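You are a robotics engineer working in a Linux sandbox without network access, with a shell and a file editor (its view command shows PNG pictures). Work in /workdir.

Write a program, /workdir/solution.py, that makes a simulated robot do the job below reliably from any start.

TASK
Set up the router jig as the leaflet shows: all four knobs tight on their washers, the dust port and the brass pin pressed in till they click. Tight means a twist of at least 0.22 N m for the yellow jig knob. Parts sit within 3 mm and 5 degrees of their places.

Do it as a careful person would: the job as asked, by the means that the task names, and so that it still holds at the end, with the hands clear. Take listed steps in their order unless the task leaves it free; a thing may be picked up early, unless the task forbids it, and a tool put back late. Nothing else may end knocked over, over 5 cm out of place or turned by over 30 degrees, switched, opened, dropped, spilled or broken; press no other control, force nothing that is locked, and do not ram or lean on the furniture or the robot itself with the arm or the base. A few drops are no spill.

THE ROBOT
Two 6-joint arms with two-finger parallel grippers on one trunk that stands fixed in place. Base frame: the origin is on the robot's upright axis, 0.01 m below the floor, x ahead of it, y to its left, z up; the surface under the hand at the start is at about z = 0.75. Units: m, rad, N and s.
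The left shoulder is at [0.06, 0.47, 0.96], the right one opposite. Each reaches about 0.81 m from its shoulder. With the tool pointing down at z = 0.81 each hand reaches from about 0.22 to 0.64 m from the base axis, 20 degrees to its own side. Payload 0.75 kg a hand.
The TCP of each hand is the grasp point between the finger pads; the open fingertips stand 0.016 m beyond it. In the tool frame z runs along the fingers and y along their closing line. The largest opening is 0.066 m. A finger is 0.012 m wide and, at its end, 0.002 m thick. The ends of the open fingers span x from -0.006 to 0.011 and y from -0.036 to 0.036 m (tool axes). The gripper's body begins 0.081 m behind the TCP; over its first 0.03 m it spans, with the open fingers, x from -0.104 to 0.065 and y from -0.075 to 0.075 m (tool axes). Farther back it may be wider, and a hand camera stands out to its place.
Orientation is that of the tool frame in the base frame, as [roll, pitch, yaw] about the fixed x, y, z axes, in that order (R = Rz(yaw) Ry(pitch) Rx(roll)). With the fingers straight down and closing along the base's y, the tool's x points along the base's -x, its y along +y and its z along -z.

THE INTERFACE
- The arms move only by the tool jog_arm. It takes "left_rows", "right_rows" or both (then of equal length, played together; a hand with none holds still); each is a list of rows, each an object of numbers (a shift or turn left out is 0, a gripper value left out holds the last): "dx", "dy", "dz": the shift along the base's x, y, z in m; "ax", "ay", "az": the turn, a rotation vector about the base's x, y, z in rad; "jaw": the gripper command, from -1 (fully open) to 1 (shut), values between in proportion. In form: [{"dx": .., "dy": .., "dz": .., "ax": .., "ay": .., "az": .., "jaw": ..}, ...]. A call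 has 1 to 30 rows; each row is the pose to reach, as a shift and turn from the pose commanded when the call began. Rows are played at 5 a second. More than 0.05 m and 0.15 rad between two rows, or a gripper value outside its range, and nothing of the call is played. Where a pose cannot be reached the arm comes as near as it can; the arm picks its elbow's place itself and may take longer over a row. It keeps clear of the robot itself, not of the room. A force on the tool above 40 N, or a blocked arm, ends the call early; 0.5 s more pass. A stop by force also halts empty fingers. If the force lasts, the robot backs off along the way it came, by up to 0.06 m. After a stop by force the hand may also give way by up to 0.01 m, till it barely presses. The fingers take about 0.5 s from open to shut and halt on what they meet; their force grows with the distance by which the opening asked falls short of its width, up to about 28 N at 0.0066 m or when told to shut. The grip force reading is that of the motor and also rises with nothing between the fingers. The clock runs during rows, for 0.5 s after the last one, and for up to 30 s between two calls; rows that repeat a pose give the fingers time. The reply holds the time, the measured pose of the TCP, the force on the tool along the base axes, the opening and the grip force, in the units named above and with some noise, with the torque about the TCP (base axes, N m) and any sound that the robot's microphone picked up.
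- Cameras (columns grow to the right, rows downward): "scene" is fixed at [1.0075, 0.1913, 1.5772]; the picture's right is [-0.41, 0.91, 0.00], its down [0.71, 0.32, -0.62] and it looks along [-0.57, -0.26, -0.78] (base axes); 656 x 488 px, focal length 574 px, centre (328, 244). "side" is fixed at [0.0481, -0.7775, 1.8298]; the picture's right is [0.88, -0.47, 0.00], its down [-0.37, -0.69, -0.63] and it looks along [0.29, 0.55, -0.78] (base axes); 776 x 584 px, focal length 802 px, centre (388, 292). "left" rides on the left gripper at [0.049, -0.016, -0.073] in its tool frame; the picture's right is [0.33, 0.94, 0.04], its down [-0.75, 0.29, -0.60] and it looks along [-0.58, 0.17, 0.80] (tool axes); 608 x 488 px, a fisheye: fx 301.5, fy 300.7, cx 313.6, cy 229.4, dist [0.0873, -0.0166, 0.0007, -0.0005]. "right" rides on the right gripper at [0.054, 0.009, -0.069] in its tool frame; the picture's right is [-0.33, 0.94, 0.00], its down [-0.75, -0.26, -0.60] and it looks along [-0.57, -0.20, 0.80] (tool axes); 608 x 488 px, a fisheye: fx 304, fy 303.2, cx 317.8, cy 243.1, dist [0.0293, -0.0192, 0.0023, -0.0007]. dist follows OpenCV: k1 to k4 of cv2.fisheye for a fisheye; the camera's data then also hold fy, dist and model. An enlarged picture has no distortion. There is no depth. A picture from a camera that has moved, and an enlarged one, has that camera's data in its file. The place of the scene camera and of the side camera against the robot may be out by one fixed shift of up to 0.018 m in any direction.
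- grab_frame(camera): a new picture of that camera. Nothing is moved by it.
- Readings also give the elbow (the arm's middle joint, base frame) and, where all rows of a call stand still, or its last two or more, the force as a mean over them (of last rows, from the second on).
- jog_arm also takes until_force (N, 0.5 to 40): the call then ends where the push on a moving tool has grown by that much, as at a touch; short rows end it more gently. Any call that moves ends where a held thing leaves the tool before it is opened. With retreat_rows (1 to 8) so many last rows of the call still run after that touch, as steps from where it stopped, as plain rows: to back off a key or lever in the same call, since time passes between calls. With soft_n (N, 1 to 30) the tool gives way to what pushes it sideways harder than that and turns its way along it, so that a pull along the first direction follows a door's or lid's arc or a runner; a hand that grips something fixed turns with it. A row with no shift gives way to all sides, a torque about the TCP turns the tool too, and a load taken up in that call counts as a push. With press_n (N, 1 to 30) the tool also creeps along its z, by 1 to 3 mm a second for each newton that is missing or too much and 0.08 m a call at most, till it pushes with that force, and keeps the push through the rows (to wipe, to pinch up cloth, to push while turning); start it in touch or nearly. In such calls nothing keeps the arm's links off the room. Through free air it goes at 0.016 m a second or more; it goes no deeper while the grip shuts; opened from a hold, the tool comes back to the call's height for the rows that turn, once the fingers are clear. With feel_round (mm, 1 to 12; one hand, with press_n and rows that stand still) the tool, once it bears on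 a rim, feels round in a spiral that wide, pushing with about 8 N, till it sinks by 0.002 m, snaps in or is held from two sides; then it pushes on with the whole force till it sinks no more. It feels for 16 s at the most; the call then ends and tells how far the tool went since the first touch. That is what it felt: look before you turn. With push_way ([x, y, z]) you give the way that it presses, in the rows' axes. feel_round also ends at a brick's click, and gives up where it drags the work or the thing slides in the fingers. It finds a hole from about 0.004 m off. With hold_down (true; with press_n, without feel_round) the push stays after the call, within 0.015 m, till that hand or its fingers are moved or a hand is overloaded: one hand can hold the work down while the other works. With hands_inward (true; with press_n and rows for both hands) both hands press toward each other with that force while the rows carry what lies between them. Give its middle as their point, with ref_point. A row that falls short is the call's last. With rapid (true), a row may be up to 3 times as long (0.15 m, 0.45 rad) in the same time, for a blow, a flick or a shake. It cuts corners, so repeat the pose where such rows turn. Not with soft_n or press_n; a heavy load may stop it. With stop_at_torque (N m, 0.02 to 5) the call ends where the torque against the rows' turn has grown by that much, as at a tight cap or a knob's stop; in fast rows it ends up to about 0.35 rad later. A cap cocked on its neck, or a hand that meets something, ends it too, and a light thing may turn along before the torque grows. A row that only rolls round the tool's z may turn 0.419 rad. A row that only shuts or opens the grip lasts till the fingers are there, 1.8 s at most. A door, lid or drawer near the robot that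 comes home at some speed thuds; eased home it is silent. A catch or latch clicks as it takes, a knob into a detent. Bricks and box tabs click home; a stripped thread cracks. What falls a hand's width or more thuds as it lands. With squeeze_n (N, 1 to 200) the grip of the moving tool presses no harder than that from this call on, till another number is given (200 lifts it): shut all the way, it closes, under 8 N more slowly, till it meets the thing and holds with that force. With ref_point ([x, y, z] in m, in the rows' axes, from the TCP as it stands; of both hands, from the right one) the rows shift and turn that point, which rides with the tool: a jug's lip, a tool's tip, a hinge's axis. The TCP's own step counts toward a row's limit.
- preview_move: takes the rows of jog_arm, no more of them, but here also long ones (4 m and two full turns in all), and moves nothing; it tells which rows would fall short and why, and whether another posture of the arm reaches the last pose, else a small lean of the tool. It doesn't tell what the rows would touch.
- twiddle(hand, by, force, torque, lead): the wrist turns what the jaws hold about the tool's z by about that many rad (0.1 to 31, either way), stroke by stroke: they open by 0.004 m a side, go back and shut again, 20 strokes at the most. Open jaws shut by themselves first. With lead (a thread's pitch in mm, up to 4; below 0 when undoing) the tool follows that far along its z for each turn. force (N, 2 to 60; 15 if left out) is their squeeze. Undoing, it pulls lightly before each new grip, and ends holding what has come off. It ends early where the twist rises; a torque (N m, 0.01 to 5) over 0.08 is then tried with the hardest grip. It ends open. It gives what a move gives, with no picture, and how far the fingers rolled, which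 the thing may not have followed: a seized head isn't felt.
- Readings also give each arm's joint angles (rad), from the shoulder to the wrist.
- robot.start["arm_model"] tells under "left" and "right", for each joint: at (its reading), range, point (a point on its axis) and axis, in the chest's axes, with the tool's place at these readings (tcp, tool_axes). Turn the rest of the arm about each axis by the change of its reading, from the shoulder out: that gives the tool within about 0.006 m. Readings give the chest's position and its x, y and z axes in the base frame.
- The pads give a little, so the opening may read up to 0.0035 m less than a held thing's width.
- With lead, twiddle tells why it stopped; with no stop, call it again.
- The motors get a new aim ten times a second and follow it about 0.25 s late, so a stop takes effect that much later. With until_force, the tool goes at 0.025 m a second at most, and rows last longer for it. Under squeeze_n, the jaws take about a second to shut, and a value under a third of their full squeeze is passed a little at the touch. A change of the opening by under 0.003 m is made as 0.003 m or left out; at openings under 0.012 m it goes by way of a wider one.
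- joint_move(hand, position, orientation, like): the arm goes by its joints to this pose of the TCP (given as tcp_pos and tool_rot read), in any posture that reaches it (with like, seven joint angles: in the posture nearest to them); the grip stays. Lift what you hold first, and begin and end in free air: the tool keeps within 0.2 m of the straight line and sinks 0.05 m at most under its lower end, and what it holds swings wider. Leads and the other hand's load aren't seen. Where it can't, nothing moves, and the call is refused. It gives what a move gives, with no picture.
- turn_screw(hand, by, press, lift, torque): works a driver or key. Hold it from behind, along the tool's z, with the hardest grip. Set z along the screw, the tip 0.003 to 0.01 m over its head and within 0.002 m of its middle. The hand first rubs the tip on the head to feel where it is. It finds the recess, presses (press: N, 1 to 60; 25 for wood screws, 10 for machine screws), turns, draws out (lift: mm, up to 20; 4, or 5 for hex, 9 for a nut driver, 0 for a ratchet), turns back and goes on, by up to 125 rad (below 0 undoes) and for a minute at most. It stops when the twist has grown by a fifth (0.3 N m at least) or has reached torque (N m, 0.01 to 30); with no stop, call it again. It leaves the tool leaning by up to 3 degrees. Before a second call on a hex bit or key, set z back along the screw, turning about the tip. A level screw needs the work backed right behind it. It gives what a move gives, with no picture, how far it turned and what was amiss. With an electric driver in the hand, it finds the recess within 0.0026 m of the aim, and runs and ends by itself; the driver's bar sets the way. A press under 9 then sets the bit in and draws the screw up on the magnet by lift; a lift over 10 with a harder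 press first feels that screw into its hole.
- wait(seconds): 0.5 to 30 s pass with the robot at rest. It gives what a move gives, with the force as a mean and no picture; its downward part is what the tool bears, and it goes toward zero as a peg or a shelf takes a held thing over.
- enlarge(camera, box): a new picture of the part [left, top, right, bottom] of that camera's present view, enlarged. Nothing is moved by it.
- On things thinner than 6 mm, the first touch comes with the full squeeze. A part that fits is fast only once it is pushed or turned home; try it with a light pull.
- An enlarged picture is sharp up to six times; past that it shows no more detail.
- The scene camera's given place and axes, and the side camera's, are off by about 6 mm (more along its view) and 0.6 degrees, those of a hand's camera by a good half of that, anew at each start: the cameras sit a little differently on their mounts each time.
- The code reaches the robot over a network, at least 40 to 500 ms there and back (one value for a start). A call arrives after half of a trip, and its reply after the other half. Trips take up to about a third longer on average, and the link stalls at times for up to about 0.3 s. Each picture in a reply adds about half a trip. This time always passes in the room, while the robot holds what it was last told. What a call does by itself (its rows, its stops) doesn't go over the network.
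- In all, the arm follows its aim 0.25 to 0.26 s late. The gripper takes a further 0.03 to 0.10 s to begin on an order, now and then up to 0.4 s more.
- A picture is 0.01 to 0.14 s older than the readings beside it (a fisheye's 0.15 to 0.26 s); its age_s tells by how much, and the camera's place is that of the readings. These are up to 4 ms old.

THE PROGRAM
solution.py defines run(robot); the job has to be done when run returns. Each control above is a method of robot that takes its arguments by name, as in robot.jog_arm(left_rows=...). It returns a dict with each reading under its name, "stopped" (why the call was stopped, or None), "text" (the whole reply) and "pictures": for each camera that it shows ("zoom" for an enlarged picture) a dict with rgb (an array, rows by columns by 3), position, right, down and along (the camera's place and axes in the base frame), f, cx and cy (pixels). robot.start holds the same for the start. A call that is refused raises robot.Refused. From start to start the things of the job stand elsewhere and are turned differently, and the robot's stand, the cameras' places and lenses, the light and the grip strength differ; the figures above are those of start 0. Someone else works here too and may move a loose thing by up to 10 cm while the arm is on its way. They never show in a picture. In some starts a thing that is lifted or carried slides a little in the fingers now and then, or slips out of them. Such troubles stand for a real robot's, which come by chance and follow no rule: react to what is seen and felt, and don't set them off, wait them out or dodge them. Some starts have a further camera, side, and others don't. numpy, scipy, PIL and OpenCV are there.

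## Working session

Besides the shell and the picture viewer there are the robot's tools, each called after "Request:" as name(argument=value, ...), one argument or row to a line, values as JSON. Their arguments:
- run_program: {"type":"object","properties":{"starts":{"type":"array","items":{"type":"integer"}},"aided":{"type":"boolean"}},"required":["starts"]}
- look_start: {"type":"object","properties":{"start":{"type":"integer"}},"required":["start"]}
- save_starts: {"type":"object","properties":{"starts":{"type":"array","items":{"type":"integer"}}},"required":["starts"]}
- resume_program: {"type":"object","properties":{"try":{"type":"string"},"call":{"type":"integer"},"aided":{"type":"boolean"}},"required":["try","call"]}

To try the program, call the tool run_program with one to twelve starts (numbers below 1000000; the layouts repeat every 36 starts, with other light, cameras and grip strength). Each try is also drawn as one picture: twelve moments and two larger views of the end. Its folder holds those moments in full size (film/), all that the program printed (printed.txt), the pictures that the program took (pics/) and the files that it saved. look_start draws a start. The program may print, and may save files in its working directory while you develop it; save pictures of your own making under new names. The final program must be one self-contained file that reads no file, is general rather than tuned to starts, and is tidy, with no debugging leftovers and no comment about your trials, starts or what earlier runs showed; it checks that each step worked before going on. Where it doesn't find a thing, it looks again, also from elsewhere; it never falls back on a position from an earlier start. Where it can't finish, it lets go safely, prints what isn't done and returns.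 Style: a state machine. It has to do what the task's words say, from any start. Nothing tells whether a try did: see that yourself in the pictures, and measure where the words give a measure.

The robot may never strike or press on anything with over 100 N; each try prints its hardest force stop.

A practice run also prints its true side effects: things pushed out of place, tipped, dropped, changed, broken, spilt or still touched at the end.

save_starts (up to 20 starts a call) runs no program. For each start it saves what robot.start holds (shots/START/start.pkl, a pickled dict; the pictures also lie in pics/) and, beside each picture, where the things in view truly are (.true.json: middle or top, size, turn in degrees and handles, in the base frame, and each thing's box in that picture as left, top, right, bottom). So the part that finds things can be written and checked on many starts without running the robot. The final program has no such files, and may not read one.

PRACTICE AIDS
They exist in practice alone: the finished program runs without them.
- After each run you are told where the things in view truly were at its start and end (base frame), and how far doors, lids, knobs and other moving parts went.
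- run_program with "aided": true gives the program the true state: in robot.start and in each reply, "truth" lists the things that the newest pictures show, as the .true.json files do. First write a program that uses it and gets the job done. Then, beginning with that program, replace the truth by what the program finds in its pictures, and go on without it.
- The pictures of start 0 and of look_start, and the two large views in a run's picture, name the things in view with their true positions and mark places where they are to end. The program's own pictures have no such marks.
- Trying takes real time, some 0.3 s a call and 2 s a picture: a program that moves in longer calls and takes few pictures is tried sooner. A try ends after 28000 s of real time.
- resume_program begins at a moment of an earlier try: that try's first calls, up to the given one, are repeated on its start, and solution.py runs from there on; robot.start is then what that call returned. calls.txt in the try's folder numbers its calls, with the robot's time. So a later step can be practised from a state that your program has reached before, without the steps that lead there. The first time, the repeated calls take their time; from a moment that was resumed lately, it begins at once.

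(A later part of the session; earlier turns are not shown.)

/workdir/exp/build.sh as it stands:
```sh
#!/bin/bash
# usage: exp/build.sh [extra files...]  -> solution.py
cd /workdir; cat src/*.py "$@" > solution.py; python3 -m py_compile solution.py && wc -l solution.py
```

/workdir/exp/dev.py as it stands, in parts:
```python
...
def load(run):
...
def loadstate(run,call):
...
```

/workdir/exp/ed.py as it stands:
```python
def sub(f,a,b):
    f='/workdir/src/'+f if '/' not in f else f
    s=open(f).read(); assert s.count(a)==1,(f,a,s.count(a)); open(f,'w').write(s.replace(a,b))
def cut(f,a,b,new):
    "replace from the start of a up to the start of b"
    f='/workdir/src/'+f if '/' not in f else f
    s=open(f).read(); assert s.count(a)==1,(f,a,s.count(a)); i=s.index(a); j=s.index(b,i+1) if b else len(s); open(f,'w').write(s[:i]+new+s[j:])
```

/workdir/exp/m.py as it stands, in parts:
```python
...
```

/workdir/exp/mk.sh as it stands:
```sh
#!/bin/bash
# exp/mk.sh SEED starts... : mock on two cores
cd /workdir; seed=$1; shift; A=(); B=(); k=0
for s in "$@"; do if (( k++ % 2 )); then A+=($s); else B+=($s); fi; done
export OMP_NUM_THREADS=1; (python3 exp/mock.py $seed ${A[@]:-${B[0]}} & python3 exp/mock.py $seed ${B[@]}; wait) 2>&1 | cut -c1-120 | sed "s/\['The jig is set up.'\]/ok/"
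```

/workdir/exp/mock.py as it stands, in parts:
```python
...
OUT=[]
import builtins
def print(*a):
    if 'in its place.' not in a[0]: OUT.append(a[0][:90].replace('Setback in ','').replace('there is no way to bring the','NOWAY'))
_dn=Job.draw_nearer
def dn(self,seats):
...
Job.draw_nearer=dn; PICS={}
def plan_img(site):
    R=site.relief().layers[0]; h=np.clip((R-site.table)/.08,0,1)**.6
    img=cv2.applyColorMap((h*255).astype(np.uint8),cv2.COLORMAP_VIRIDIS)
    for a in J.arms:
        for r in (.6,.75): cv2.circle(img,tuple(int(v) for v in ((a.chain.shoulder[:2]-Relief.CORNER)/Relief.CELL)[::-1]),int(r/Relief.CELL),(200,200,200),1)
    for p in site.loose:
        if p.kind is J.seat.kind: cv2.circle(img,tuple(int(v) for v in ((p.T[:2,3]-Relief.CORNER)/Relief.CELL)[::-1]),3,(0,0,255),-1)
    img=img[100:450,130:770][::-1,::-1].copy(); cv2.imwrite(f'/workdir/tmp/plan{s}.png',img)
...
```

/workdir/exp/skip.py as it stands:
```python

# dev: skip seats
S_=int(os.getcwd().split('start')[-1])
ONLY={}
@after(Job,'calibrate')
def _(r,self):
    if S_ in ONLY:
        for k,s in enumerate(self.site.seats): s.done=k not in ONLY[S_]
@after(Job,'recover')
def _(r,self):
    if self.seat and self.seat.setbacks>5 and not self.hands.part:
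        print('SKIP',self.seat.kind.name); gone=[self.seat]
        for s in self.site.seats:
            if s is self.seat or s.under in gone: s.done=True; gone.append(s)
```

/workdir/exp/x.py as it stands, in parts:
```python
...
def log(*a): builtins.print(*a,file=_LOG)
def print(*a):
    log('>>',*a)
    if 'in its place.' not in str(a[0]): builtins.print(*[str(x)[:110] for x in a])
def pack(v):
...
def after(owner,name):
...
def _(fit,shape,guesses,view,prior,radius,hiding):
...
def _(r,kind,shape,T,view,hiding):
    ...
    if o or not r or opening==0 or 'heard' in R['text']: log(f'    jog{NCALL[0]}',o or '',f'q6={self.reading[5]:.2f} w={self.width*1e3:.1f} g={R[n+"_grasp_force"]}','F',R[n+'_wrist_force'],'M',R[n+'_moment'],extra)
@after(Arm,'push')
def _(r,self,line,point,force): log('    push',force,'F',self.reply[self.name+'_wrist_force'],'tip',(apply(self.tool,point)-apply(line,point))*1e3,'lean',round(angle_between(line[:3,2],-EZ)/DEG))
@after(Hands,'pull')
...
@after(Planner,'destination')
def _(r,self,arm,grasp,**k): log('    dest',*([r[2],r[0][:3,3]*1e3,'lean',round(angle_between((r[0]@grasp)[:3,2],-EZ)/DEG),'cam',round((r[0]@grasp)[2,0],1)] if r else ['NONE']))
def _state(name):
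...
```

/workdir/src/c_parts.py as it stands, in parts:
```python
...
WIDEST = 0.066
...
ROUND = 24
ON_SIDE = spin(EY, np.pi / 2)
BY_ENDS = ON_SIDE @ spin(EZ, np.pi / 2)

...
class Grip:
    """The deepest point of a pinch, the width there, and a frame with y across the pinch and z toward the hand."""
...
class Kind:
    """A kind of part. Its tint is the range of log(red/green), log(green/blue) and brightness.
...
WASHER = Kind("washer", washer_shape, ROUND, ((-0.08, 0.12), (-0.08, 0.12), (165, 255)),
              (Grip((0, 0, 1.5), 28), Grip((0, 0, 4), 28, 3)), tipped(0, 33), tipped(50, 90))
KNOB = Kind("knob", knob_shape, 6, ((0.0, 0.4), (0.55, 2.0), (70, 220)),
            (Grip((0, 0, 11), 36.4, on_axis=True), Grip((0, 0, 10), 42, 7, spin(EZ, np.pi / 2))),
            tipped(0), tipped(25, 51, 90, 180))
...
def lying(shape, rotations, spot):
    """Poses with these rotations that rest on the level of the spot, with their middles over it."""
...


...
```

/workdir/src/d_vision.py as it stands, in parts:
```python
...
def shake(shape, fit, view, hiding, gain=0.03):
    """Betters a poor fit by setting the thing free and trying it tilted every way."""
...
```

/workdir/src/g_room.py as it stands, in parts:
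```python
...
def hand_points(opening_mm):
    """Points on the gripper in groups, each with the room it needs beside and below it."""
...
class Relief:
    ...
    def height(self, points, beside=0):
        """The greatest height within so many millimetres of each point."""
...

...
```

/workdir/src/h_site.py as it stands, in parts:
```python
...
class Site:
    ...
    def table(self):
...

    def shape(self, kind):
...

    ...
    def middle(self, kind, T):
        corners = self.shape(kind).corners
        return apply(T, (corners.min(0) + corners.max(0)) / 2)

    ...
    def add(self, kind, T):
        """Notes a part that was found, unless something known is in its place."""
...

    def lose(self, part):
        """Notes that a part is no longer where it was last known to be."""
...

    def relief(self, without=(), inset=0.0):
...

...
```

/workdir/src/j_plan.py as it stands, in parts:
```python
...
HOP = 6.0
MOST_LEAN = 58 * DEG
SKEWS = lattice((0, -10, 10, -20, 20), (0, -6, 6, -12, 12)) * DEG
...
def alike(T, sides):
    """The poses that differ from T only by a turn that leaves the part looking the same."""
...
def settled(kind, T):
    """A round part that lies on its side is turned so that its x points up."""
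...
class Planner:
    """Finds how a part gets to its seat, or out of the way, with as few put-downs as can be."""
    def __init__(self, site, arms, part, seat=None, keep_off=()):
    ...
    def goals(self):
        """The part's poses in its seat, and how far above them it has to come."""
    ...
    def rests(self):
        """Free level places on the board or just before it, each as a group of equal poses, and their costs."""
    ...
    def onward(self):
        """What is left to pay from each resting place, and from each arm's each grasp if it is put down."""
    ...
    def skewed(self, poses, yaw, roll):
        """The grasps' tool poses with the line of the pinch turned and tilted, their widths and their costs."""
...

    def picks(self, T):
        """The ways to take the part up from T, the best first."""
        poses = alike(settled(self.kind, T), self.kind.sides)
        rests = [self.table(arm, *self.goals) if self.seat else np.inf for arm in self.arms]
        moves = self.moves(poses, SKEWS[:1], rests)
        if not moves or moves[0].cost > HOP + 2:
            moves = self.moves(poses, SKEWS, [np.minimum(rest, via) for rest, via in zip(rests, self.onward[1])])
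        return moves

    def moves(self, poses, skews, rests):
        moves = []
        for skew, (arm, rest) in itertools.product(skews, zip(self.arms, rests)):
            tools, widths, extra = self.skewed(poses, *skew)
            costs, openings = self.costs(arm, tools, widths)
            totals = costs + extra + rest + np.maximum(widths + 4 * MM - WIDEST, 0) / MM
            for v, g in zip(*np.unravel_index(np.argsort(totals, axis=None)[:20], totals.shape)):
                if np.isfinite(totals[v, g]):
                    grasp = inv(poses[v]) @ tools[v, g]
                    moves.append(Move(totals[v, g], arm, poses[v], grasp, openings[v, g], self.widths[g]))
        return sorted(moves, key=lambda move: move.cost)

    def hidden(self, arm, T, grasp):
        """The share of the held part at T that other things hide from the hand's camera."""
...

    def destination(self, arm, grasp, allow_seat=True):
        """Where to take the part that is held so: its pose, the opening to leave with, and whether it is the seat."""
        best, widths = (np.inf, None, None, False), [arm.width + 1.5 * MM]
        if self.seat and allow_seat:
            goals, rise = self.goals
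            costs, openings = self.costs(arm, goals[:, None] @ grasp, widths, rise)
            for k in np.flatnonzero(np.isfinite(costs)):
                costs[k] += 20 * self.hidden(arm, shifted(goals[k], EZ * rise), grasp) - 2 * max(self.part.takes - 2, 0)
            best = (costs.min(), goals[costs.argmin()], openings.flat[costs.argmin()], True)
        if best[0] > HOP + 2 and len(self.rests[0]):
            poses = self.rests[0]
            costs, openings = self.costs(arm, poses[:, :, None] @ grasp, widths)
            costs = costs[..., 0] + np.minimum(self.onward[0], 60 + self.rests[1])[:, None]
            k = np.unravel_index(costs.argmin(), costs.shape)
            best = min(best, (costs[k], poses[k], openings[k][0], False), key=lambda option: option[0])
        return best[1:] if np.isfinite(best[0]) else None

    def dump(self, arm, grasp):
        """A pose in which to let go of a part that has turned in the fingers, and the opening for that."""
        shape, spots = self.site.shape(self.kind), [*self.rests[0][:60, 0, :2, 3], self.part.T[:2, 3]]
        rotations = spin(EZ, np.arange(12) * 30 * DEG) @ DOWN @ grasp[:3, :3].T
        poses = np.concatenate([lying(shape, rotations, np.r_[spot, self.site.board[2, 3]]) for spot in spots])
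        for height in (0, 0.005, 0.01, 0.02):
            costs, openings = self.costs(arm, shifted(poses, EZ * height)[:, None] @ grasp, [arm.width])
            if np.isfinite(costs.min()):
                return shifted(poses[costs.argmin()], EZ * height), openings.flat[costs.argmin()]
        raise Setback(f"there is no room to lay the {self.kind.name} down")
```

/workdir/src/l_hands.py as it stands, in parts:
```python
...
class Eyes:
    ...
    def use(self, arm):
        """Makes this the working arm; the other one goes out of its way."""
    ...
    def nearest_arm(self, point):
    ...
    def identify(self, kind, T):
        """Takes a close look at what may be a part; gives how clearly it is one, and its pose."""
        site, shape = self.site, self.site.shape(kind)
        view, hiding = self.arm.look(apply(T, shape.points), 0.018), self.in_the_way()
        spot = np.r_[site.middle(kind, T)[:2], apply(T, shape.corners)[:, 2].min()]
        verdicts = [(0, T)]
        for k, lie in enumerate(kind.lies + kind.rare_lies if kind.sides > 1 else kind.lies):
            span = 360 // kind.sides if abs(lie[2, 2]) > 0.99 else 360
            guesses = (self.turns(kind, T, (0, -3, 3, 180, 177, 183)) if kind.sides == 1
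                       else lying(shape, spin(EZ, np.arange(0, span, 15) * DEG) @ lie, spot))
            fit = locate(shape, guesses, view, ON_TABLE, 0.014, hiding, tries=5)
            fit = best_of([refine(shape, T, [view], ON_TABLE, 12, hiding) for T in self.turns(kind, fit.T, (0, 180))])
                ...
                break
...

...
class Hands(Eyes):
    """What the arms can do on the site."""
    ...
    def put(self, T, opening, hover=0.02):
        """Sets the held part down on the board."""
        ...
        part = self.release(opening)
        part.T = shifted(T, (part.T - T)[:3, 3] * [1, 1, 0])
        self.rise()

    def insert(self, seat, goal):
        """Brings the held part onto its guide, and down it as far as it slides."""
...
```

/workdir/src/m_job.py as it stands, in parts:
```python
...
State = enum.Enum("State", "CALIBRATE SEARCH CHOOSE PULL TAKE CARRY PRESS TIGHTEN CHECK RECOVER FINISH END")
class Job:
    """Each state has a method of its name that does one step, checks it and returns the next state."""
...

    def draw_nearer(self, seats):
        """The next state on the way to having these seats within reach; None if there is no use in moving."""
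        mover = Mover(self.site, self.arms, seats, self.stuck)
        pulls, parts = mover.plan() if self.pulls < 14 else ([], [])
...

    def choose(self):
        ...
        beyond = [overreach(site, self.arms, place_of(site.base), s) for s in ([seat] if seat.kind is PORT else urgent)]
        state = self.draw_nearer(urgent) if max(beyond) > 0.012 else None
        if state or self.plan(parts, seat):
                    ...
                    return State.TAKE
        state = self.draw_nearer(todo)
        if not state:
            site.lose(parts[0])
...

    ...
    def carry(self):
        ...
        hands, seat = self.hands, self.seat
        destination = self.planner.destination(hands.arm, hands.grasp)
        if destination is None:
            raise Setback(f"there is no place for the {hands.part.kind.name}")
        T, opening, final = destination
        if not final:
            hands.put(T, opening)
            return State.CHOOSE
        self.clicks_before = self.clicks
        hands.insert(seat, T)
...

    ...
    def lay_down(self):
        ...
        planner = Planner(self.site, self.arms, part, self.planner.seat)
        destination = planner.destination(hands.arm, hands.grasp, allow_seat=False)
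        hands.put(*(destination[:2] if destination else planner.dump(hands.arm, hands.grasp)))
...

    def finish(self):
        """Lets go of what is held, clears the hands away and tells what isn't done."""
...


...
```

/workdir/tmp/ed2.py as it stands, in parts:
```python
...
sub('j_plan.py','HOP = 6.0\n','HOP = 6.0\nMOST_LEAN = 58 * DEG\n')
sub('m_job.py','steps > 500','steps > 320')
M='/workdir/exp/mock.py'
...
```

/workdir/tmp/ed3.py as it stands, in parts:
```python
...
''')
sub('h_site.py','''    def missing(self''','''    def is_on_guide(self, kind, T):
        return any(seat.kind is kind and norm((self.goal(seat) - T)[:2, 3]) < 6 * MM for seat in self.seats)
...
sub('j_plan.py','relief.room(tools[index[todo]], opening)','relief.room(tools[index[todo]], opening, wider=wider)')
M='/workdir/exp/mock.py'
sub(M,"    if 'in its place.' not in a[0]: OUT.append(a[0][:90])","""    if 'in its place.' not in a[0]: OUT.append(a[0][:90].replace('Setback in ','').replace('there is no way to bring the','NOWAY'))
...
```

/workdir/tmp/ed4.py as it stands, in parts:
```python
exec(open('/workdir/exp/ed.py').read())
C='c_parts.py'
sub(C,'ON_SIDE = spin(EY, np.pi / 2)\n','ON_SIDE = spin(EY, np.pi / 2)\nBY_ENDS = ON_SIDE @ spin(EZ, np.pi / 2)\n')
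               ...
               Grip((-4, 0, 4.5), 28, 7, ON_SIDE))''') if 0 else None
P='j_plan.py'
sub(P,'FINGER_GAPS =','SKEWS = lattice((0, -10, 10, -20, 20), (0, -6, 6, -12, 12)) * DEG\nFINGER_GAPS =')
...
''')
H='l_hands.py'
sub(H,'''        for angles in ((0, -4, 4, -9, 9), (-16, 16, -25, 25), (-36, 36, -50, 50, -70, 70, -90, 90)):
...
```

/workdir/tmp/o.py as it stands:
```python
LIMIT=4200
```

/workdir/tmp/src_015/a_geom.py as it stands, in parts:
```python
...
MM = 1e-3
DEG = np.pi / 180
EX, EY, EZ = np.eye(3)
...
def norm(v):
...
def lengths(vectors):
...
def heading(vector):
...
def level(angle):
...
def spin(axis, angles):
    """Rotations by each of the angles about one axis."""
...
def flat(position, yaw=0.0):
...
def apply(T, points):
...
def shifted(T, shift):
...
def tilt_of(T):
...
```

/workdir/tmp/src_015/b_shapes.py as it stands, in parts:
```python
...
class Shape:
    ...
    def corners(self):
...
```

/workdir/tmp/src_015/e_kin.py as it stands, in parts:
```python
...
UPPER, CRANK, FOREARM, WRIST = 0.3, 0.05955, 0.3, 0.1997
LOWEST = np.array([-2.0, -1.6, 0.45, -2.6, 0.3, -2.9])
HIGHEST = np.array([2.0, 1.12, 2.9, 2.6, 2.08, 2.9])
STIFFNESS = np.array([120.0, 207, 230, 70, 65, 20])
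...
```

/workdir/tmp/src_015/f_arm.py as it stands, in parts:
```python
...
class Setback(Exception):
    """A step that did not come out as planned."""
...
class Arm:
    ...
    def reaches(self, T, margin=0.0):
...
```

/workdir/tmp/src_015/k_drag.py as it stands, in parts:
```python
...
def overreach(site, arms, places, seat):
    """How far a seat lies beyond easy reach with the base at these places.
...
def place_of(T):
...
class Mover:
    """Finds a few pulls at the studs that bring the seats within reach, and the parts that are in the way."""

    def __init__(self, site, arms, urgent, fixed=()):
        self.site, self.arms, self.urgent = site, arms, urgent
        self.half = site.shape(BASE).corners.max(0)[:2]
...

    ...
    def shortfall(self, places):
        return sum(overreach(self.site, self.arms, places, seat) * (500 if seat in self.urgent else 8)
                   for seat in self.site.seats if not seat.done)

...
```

```bash
cd /workdir && cat >> exp/dev.py <<'E'
def savestate(job,path):
    class P(pickle.Pickler):
        def persistent_id(s,o):
            if isinstance(o,Kind): return 'g:'+next(k for k,v in globals().items() if v is o)
            if o is job.robot: return 'robot'
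            if isinstance(o,type) and globals().get(o.__name__) is o: return 'g:'+o.__name__
    with gzip.open(path,'wb',1) as f: P(f).dump((job,))
def why(arm,tools,width,relief,rise=0):
    tools=tools.reshape(-1,4,4); n=[len(tools)]
    for f in (lambda t:-t[:,2,2]>=np.cos(MOST_LEAN),lambda t:np.abs(t[:,2,1])<.3,lambda t:lengths(t[:,:3,3]-t[:,:3,2]*WRIST-arm.chain.shoulder)<.61,lambda t:arm.reaches(t)&arm.reaches(shifted(t,EZ*(rise+.008)))):
        tools=tools[f(tools)]; n.append(len(tools))
    r=[]
    if len(tools):
        r=np.array([(apply(tools,p)[...,2]-relief.height(apply(tools,p),b)).min(-1)-bl*MM for p,b,bl in hand_points(round(min(width+.0056,WIDEST)/MM))]).T*1e3
        r=r[np.argsort(-r.min(1))[:2]].round()
    return arm.name,n,np.array(r).tolist()
E
python3 - <<'E'
exec(open('/workdir/exp/ed.py').read())
sub('/workdir/exp/mock.py',"def print(*a):\n","def print(*a):\n    if 'Setback' in a[0] and not OUT: os.makedirs('/workdir/runs/mock',exist_ok=True); savestate(J,f'/workdir/runs/mock/state{s}.pkl'); plan_img(J.site)\n")
E
exp/mk.sh 0 8 15 21 16 25 26 30 >/dev/null; cat > tmp/t4.py <<'E'
exec(open('/workdir/exp/dev.py').read())
for s in sys.argv[1:]:
    J=loadstate('mock',s); site=J.site; print('==',s,J.seat.kind.name,J.seat.spot,'base',place_of(site.base)*[1e3,1e3,1/DEG],'over',overreach(site,J.arms,place_of(site.base),J.seat))
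    if J.hands.part:
        P=J.planner; a=J.hands.arm; g=J.hands.grasp
        print(' held; cost',J.move.cost,'goal',why(a,P.goals[0]@g,a.width,P.relief,P.goals[1]),'rests',why(a,P.rests[0]@g,a.width,P.relief))
        continue
    for p in site.loose:
        if p.kind is J.seat.kind:
            P=Planner(site,J.arms,p,J.seat); poses=alike(settled(p.kind,p.T),p.kind.sides); a=min(J.arms,key=lambda a:norm(a.chain.shoulder-p.T[:3,3]))
            print(' pick',p.T[:2,3],why(a,np.array([P.skewed(poses,*k)[0] for k in SKEWS]),P.widths[0],P.relief))
    for a in J.arms: print(' goal',why(a,P.goals[0][:,None]@P.grasps,P.widths[0],P.relief,P.goals[1]),'rests ok',np.isfinite(P.table(a,P.rests[0]).min(1)).sum(),len(P.rests[0]))
    print(' both',np.all([np.isfinite(P.table(a,P.rests[0]).min(1)) for a in J.arms],0).sum())
E
python3 tmp/t4.py 8 15 21 16 25 26 30; python3 exp/m.py 3 520 tmp/plan{8,21,16,25,26,30}.png
```

```text
Traceback (most recent call last):
  File "/workdir/tmp/t4.py", line 3, in <module>
    J=loadstate('mock',s); site=J.site; print('==',s,J.seat.kind.name,J.seat.spot,'base',place_of(site.base)*[1e3,1e3,1/DEG],'over',overreach(site,J.arms,place_of(site.base),J.seat))
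  File "<string>", line 77, in loadstate
AttributeError: Can't get attribute 'cal' on <module '__main__' from '/workdir/tmp/t4.py'>
```

View /workdir/tmp/a.png

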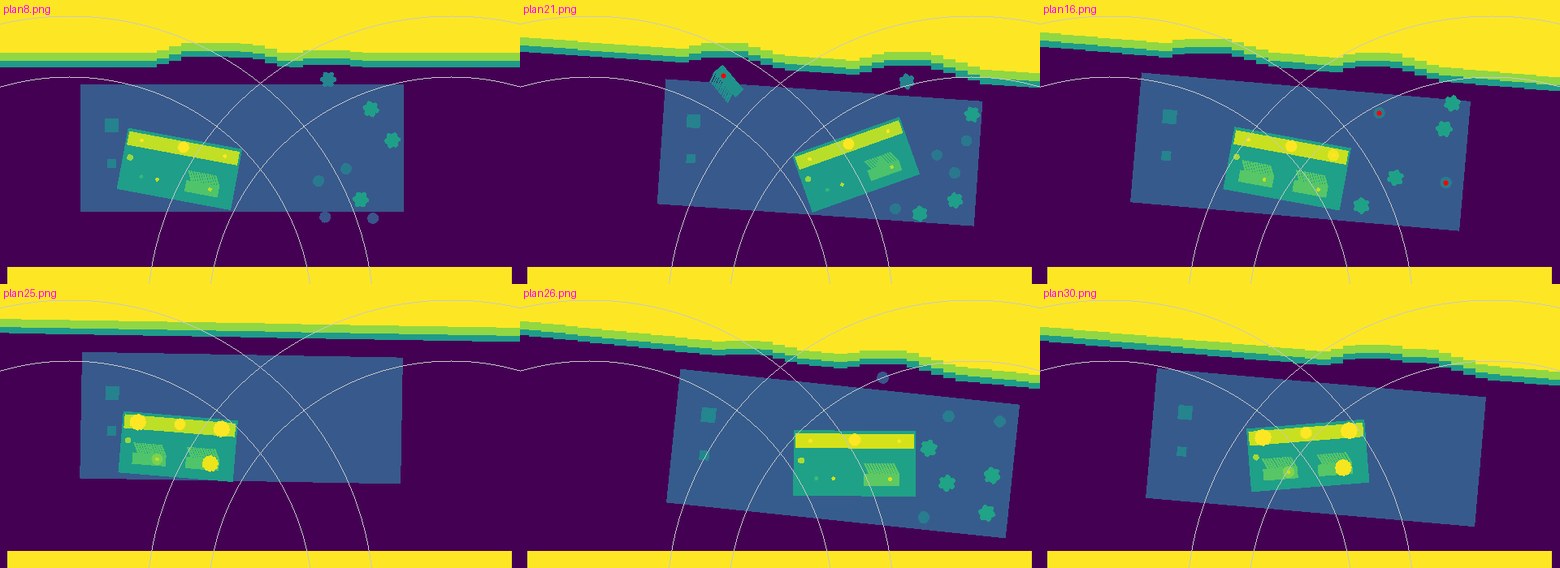

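```bash
cd /workdir && sed -i "s/^for s in sys.argv/def cal(): pass\nfor s in sys.argv/; s/    if J.hands.part:/    if site.lost: site.loose.append(site.lost)\n    if J.hands.part:/" tmp/t4.py && python3 tmp/t4.py 8 15 21 16 25 26 30
```

```text
== 8 comb (-52, -38, 0) base [ 432.53  197.39 -100.6 ] over 0.0
 pick [0.65 0.07] ('left', [5250, 5250, 4200, 30, 0], [])
 goal ('left', [210, 210, 210, 210, 210], [[10.0, 29.0, 35.0], [10.0, 31.0, 34.0]]) rests ok 139 500
 goal ('right', [210, 210, 210, 0, 0], []) rests ok 332 500
 both 65
== 15 dust port (0, 58, 40) base [471.26   4.08 -77.88] over 0.005523859704647971
 held; cost 7.415543809154543 goal ('left', [24, 24, 0, 0, 0], []) rests ('left', [500, 0, 0, 0, 0], [])
== 21 comb (-52, -38, 0) base [ 443.3  -187.76  -70.41] over 0.0
 held; cost 15.406559790997681 goal ('left', [1, 1, 1, 0, 0], []) rests ('left', [500, 500, 500, 246, 169], [[-3.0, 10.0, 23.0], [-3.0, 10.0, 23.0]])
== 16 washer (-110, 55, 40) base [ 433.41   30.79 -100.45] over 0.0
 pick [ 0.57 -0.2 ] ('right', [50400, 50400, 50400, 31404, 21660], [[3.0, 25.0, 55.0], [3.0, 15.0, 14.0]])
 pick [ 0.4  -0.36] ('right', [50400, 50400, 50400, 50400, 40598], [[3.0, 13.0, 7.0], [3.0, 13.0, 7.0]])
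 pick [ 0.3  -0.28] ('right', [50400, 50400, 50400, 50400, 37794], [[7.0, 12.0, 16.0], [7.0, 12.0, 16.0]])
 goal ('left', [2016, 2016, 2016, 1448, 1196], [[3.0, 13.0, 10.0], [3.0, 13.0, 18.0]]) rests ok 102 225
 goal ('right', [2016, 2016, 2016, 64, 4], [[3.0, 10.0, -23.0], [3.0, 10.0, -23.0]]) rests ok 97 225
 both 0
== 25 knob (-52, -38, 27) base [448.5  200.68 -94.72] over 0.0
 pick [ 0.67 -0.05] ('right', [12600, 12600, 12600, 504, 0], [])
 goal ('left', [2016, 2016, 2016, 2016, 1790], [[18.0, 25.0, 37.0], [18.0, 30.0, 45.0]]) rests ok 124 267
 goal ('right', [2016, 2016, 2016, 0, 0], []) rests ok 188 267
 both 57
== 26 comb (-52, -38, 0) base [ 407.02 -184.64  -90.43] over 0.0
 pick [0.6  0.04] ('left', [5250, 5250, 5250, 162, 0], [])
 goal ('left', [210, 210, 210, 71, 55], [[11.0, 24.0, 28.0], [11.0, 11.0, 17.0]]) rests ok 274 392
 goal ('right', [210, 210, 210, 199, 180], [[11.0, 30.0, 38.0], [11.0, 32.0, 35.0]]) rests ok 175 392
 both 111
== 30 knob (-52, -38, 27) base [425.98 -20.07 -85.42] over 0.0
 pick [ 0.27 -0.02] ('right', [12600, 940, 480, 480, 474], [[11.0, -98.0, -109.0], [11.0, -98.0, -109.0]])
 goal ('left', [2016, 2016, 2016, 1556, 1308], [[19.0, 38.0, 52.0], [19.0, 26.0, 23.0]]) rests ok 88 208
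 goal ('right', [2016, 2016, 2016, 1144, 900], [[19.0, 37.0, 24.0], [19.0, 38.0, 45.0]]) rests ok 121 208
 both 12
```

```bash
cd /workdir && python3 - <<'E'
import pickle,glob,numpy as np
s=pickle.load(open('/workdir/shots/0/start.pkl','rb'))
print(s['arm_model']['left']['range'])
np.set_printoptions(suppress=True,precision=3)
Q=[];A=[]
for r in glob.glob('runs/015_start*'):
    D=pickle.load(open(r+'/log.pkl','rb'))
    Q+=[c[4] for c in D['calls']]; A+=[c[2] for c in D['calls'] if c[2] is not None]
print(np.min(Q,0),np.max(Q,0)); print(np.min(A,0),np.max(A,0))
E
```

```text
[[-3.05433, 3.05433], [-1.81514, 1.22173], [0.0, 0.0], [0.03491, 3.10669], [-3.05433, 3.05433], [-1.8326, 2.19911], [-3.05433, 3.05433]]
[-1.258 -1.065  0.506 -1.773  0.346 -2.834] [1.754 1.114 2.728 1.895 2.014 2.841]
[-1.258 -1.08   0.499 -1.771  0.346 -2.836] [1.751 1.112 2.729 1.889 2.022 2.844]
```

Request:
look_start(
  start=8,
)

```text
clock: 0.0
left_tcp_pos: [0.3447, 0.237, 1.0872]
left_tool_rot: [3.135, -0.01, 3.141]
left_wrist_force: [0.0, 0.1, 0.8]
left_moment: [0.01, 0.0, -0.01]
left_grip_width: 0.066
left_grasp_force: 0.1
left_joint angles: [0.686, 0.042, 0.0, 1.429, 0.002, 1.682, 0.684]
left_elbow: [0.116, 0.425, 1.2571]
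right_tcp_pos: [0.3349, -0.1171, 1.0449]
right_tool_rot: [-3.131, -0.007, -3.141]
right_wrist_force: [0.2, -0.8, 0.2]
right_moment: [-0.01, 0.03, -0.01]
right_grip_width: 0.066
right_grasp_force: 0.1
right_joint angles: [0.909, 0.318, 0.0, 1.192, 0.0, 1.644, 0.909]
right_elbow: [0.1531, -0.3511, 1.2259]
chest position: [0.0001, -0.0001, 0.9599]
chest axes: [[1.0, 0.0002, 0.0], [-0.0002, 1.0, 0.0], [0.0, 0.0, 1.0]]
pictures: runs/016_start8/pics/000_scene.png, runs/016_start8/pics/000_right.png, runs/016_start8/pics/000_left.png, runs/016_start8/pics/000_side.png
```

View /workdir/runs/016_start8/pics/000_side.png

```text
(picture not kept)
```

```bash
cd /workdir && python3 - <<'E'
exec(open('/workdir/exp/ed.py').read())
sub('e_kin.py',"[2.0, 1.12,","[2.0, 1.2,")
sub('e_kin.py',"-1.6, 0.45, -2.6, 0.3,","-1.6, 0.36, -2.6, 0.25,")
f='c_parts.py'
sub(f,"Grip((0, 0, 10), 42, 7, spin(EZ, np.pi / 2))),","Grip((0, 0, 10), 42, 7, ACROSS), Grip((9, 0, 11), 36.4, 8),\n             Grip((0, -4, 16), 42, 6, ACROSS @ ON_SIDE), Grip((-4, 0, 16), 36.4, 6, ON_SIDE)),")
sub(f,"BY_ENDS = ON_SIDE @ spin(EZ, np.pi / 2)","ACROSS = spin(EZ, np.pi / 2)\nBY_ENDS = ON_SIDE @ ACROSS")
sub(f,"Grip((0, 0, 4), 28, 3)), tipped","Grip((0, 0, 4), 28, 3), Grip((-4, 0, 4.5), 28, 8, ON_SIDE)),\n              tipped")
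f='j_plan.py'
cut(f,"    def picks(self","    def moves(",'''    def picks(self, T):
        """The ways to take the part up from T, the best first."""
        poses = alike(settled(self.kind, T), self.kind.sides)
        rests = [self.table(arm, *self.goals) if self.seat else np.inf for arm in self.arms]
        moves = self.moves(poses, SKEWS[:1], rests)
        if not moves or moves[0].cost > HOP + 2:
            moves = self.moves(poses, SKEWS, [np.minimum(rest, via) for rest, via in zip(rests, self.onward[1])])
        return moves

''')
cut(f,"    def destination(",None,'''    def destination(self, arm, grasp, allow_seat=True):
        """Where to take the part that is held so: its pose, the opening to leave with, and whether it is the seat."""
        best, widths = (np.inf, None, None, False), [arm.width + 1.5 * MM]
        if self.seat and allow_seat:
            goals, rise = self.goals
            costs, openings = self.costs(arm, goals[:, None] @ grasp, widths, rise)
            for k in np.flatnonzero(np.isfinite(costs)):
                costs[k] += 20 * self.hidden(arm, shifted(goals[k], EZ * rise), grasp) - 2 * max(self.part.takes - 2, 0)
            best = (costs.min(), goals[costs.argmin()], openings.flat[costs.argmin()], True)
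        if best[0] > HOP + 2 and len(self.rests[0]):
            poses = alike(self.rests[0][:, :1], ROUND if self.kind.sides > 1 else 1)
            costs, openings = self.costs(arm, poses[:, :, None] @ grasp, widths)
            costs = costs[..., 0] + np.minimum(self.onward[0], 60 + self.rests[1])[:, None]
            k = np.unravel_index(costs.argmin(), costs.shape)
            best = min(best, (costs[k], poses[k], openings[k][0], False), key=lambda option: option[0])
        return best[1:] if np.isfinite(best[0]) else (*self.makeshift(arm, grasp), False)

    def makeshift(self, arm, grasp):
        """The pose nearest to a proper rest in which the part can be let go, and the opening for that."""
        rests = self.rests[0][np.argsort(np.minimum(self.onward[0], 60 + self.rests[1]))[:120], 0]
        rests = alike(rests[:, None], min(self.kind.sides, 12)).reshape(-1, 4, 4)
        spots = np.c_[self.site.middle(self.kind, rests)[:, :2], np.full(len(rests), self.site.board[2, 3])]
        for tilt, height in itertools.product((0, 10, 20, 35, 50, 70, 90), (0, 0.005, 0.012)):
            tips = [spin(level(way * DEG), tilt * DEG) for way in range(0, 360, 45 if tilt else 360)]
            poses = np.concatenate([lying(self.site.shape(self.kind), tip @ rests[:, :3, :3], spots + EZ * height)
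                                    for tip in tips])
            costs, openings = self.costs(arm, poses[:, None] @ grasp, [arm.width])
            if np.isfinite(costs.min(initial=np.inf)):
                return poses[costs.argmin()], openings.flat[costs.argmin()]
        raise Setback(f"there is no room to lay the {self.kind.name} down")
''')
f='m_job.py'
cut(f,"        destination = self.planner.destination(hands.arm, hands.grasp)\n","        if not final:",'''        T, opening, final = self.planner.destination(hands.arm, hands.grasp)
''')
sub(f,"""            hands.put(T, opening)
            return State.CHOOSE
""","""            hands.put(T, opening)
            return State.SEARCH if self.site.lost else State.CHOOSE
""")
cut(f,"        destination = planner.destination(hands.arm, hands.grasp, allow_seat=False)","    def finish(",'''        hands.put(*planner.destination(hands.arm, hands.grasp, allow_seat=False)[:2])

''')
sub(f,'''    def draw_nearer(self, seats):
        """The next state on the way to having these seats within reach; None if there is no use in moving."""
        mover = Mover(self.site, self.arms, seats, self.stuck)''','''    def draw_nearer(self, seats, arms):
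        """The next state on the way to having these seats within these arms' reach; None if moving is of no use."""
        mover = Mover(self.site, self.arms, seats, arms, self.stuck)''')
sub(f,"self.draw_nearer(urgent) if","self.draw_nearer(urgent, self.arms) if")
sub(f,"state = self.draw_nearer(todo)\n","state = self.draw_nearer(todo, self.arms) or self.draw_nearer([seat], [self.hands.nearest_arm(middle)])\n")
f='k_drag.py'
sub(f,"""    def __init__(self, site, arms, urgent, fixed=()):
        self.site, self.arms, self.urgent = site, arms, urgent""","""    def __init__(self, site, arms, urgent, reaching, fixed):
        self.site, self.arms, self.urgent, self.reaching = site, arms, urgent, reaching""")
sub(f,"""        return sum(overreach(self.site, self.arms, places, seat) * (500 if seat in self.urgent else 8)
                   for seat in self.site.seats if not seat.done)""","""        return (500 * sum(overreach(self.site, self.reaching, places, seat) for seat in self.urgent)
                + 8 * sum(overreach(self.site, self.arms, places, seat) for seat in self.site.seats if not seat.done))""")
sub('l_hands.py',"""        part.T = shifted(T, (part.T - T)[:3, 3] * [1, 1, 0])
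""","""        part.T = shifted(T, (part.T - T)[:3, 3] * [1, 1, 0])
        if abs(tilt_of(T) - tilt_of(part.kind.lies[0])) > 8 * DEG:
            self.site.lose(part)
""")
m='/workdir/exp/mock.py'
cut(m,"_dn=Job.draw_nearer","def plan_img","""def m_search(self):
    p,self.site.lost=self.site.lost,None; self.searches+=1
    if p and not OUT:
        p.T=lying(self.site.shape(p.kind),p.kind.lies[0] if p.kind.sides>1 else spin(EZ,heading(p.T[:,0])),np.r_[self.site.middle(p.kind,p.T)[:2],self.site.board[2,3]]); self.site.loose.append(p)
    return State.CHOOSE
Job.search=m_search
""")
E
sed -n 88,97p src/a_geom.py; time exp/mk.sh 0 8 15 21 16 25 26 30 27 | tail -20
```

```text
def inv(T):
    return pose(-T[:3, :3].T @ T[:3, 3], T[:3, :3].T)


def apply(T, points):
    if T.ndim > 2:
        return points @ np.swapaxes(T[..., :3, :3], -1, -2) + T[..., None, :3, 3]
    return np.asarray(points, float) @ T[:3, :3].T + T[:3, 3]


    J.run(); builtins.print(s,f"takes={N.get('take')} pulls={N.get('pull')} {time.time()-t:.0f}s",OUT[:3],OUT[-1] if len
    ~~~~~^^
  File "/workdir/src/m_job.py", line 24, in run
    state = getattr(self, state.name.lower())()
  File "/workdir/exp/mock.py", line 31, in new
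    def new(self): CUR[0]=name; N[name]=N.get(name,0)+1; return old(self)
                                                                ~~~^^^^^^
  File "/workdir/src/m_job.py", line 178, in carry
    T, opening, final = self.planner.destination(hands.arm, hands.grasp)
                        ~~~~~~~~~~~~~~~~~~~~~~~~^^^^^^^^^^^^^^^^^^^^^^^^
  File "/workdir/src/j_plan.py", line 188, in destination
    return best[1:] if np.isfinite(best[0]) else (*self.makeshift(arm, grasp), False)
                                                   ~~~~~~~~~~~~~~^^^^^^^^^^^^
  File "/workdir/src/j_plan.py", line 194, in makeshift
    spots = np.c_[self.site.middle(self.kind, rests)[:, :2], np.full(len(rests), self.site.board[2, 3])]
            ~~~~~^^^^^^^^^^^^^^^^^^^^^^^^^^^^^^^^^^^^^^^^^^^^^^^^^^^^^^^^^^^^^^^^^^^^^^^^^^^^^^^^^^^^^^^
    res = self.concatenate(tuple(objs), axis=axis)
ValueError: all the input arrays must have same number of dimensions, but the array at index 0 has 3 dimension(s) and th
27 takes=15 pulls=3 12s ok 
real	0m40.154s
user	1m7.797s
sys	0m1.213s
```

```bash
cd /workdir && python3 - <<'E'
exec(open('/workdir/exp/ed.py').read())
sub('h_site.py',"return apply(T, (corners.min(0) + corners.max(0)) / 2)","""return T[..., :3, 3] + T[..., :3, :3] @ (corners.min(0) + corners.max(0)) / 2

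    def foot(self, kind, T):
        \"\"\"The point under a thing's middle at the level on which it rests.\"\"\"
        lowest = apply(T, self.shape(kind).corners)[..., 2:].min(-2)
        return self.middle(kind, T) * [1, 1, 0] + lowest * EZ""")
sub('j_plan.py',"spots = np.c_[self.site.middle(self.kind, rests)[:, :2], np.full(len(rests), self.site.board[2, 3])]","spots = self.site.foot(self.kind, rests)")
sub('l_hands.py',"spot = np.r_[site.middle(kind, T)[:2], apply(T, shape.corners)[:, 2].min()]","spot = site.foot(kind, T)")
E
time exp/mk.sh 0 8 15 21 16 25 26 30 | tail -20
```

```text
15 takes=14 pulls=2 9s ok 
8 takes=4 pulls=3 10s ['CHOOSE: NOWAY comb to its place', 'Not done: comb, washer, washer, washer, washer, knob, knob, k
16 takes=14 pulls=2 10s ok 
26 takes=16 pulls=1 10s ok 
21 takes=18 pulls=2 23s ok 
25 takes=19 pulls=3 57s ok 
30 takes=13 pulls=3 24s ['CHOOSE: NOWAY knob to its place', 'Not done: knob'] 
real	1m55.227s
user	2m21.139s
sys	0m3.185s
```

```bash
cd /workdir
sed -i 's/^def _(r,self,arm,grasp,\*\*k): log/def _(r,self,arm,grasp,*a,**k): log/' exp/x.py && python3 - <<'E'
exec(open('/workdir/exp/ed.py').read())
sub('/workdir/exp/x.py',"""    if 'in its place.' not in str(a[0]): builtins.print(*[str(x)[:110] for x in a])""","""    if 'in its place.' not in str(a[0]) and a not in SAID: builtins.print(*[str(x)[:110].replace('Setback in ','') for x in a]); SAID.add(a)
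SAID=set()""")
sub('/workdir/exp/x.py',"def _(r,self,line,point,force): log('    push',force,'F',self.reply[self.name+'_wrist_force'],'tip',(apply(self.tool,point)-apply(line,point))*1e3,","def _(r,self,line,point,force): log('    push',force,'F',self.reply[self.name+'_wrist_force'],'bias',(apply(line,point)-SPOT[0])[:2]*1e3,'tip',(apply(self.tool,point)-SPOT[0])*1e3,")
sub('/workdir/exp/x.py',"@after(Arm,'push')","SPOT=[0]; _ph=Hands.push_home\ndef _ph2(self,line,point): SPOT[0]=apply(line,point); return _ph(self,line,point)\nHands.push_home=_ph2\n@after(Arm,'push')")
E
exp/build.sh exp/x.py exp/skip.py tmp/o.py; rm -rf runs/013_* runs/00[3-9]*/pics runs/01[0-5]*/pics; (OMP_NUM_THREADS=1 nohup python3 exp/mock.py 1 > tmp/mock1.txt 2>&1 &)
```

```text
2661 solution.py
```

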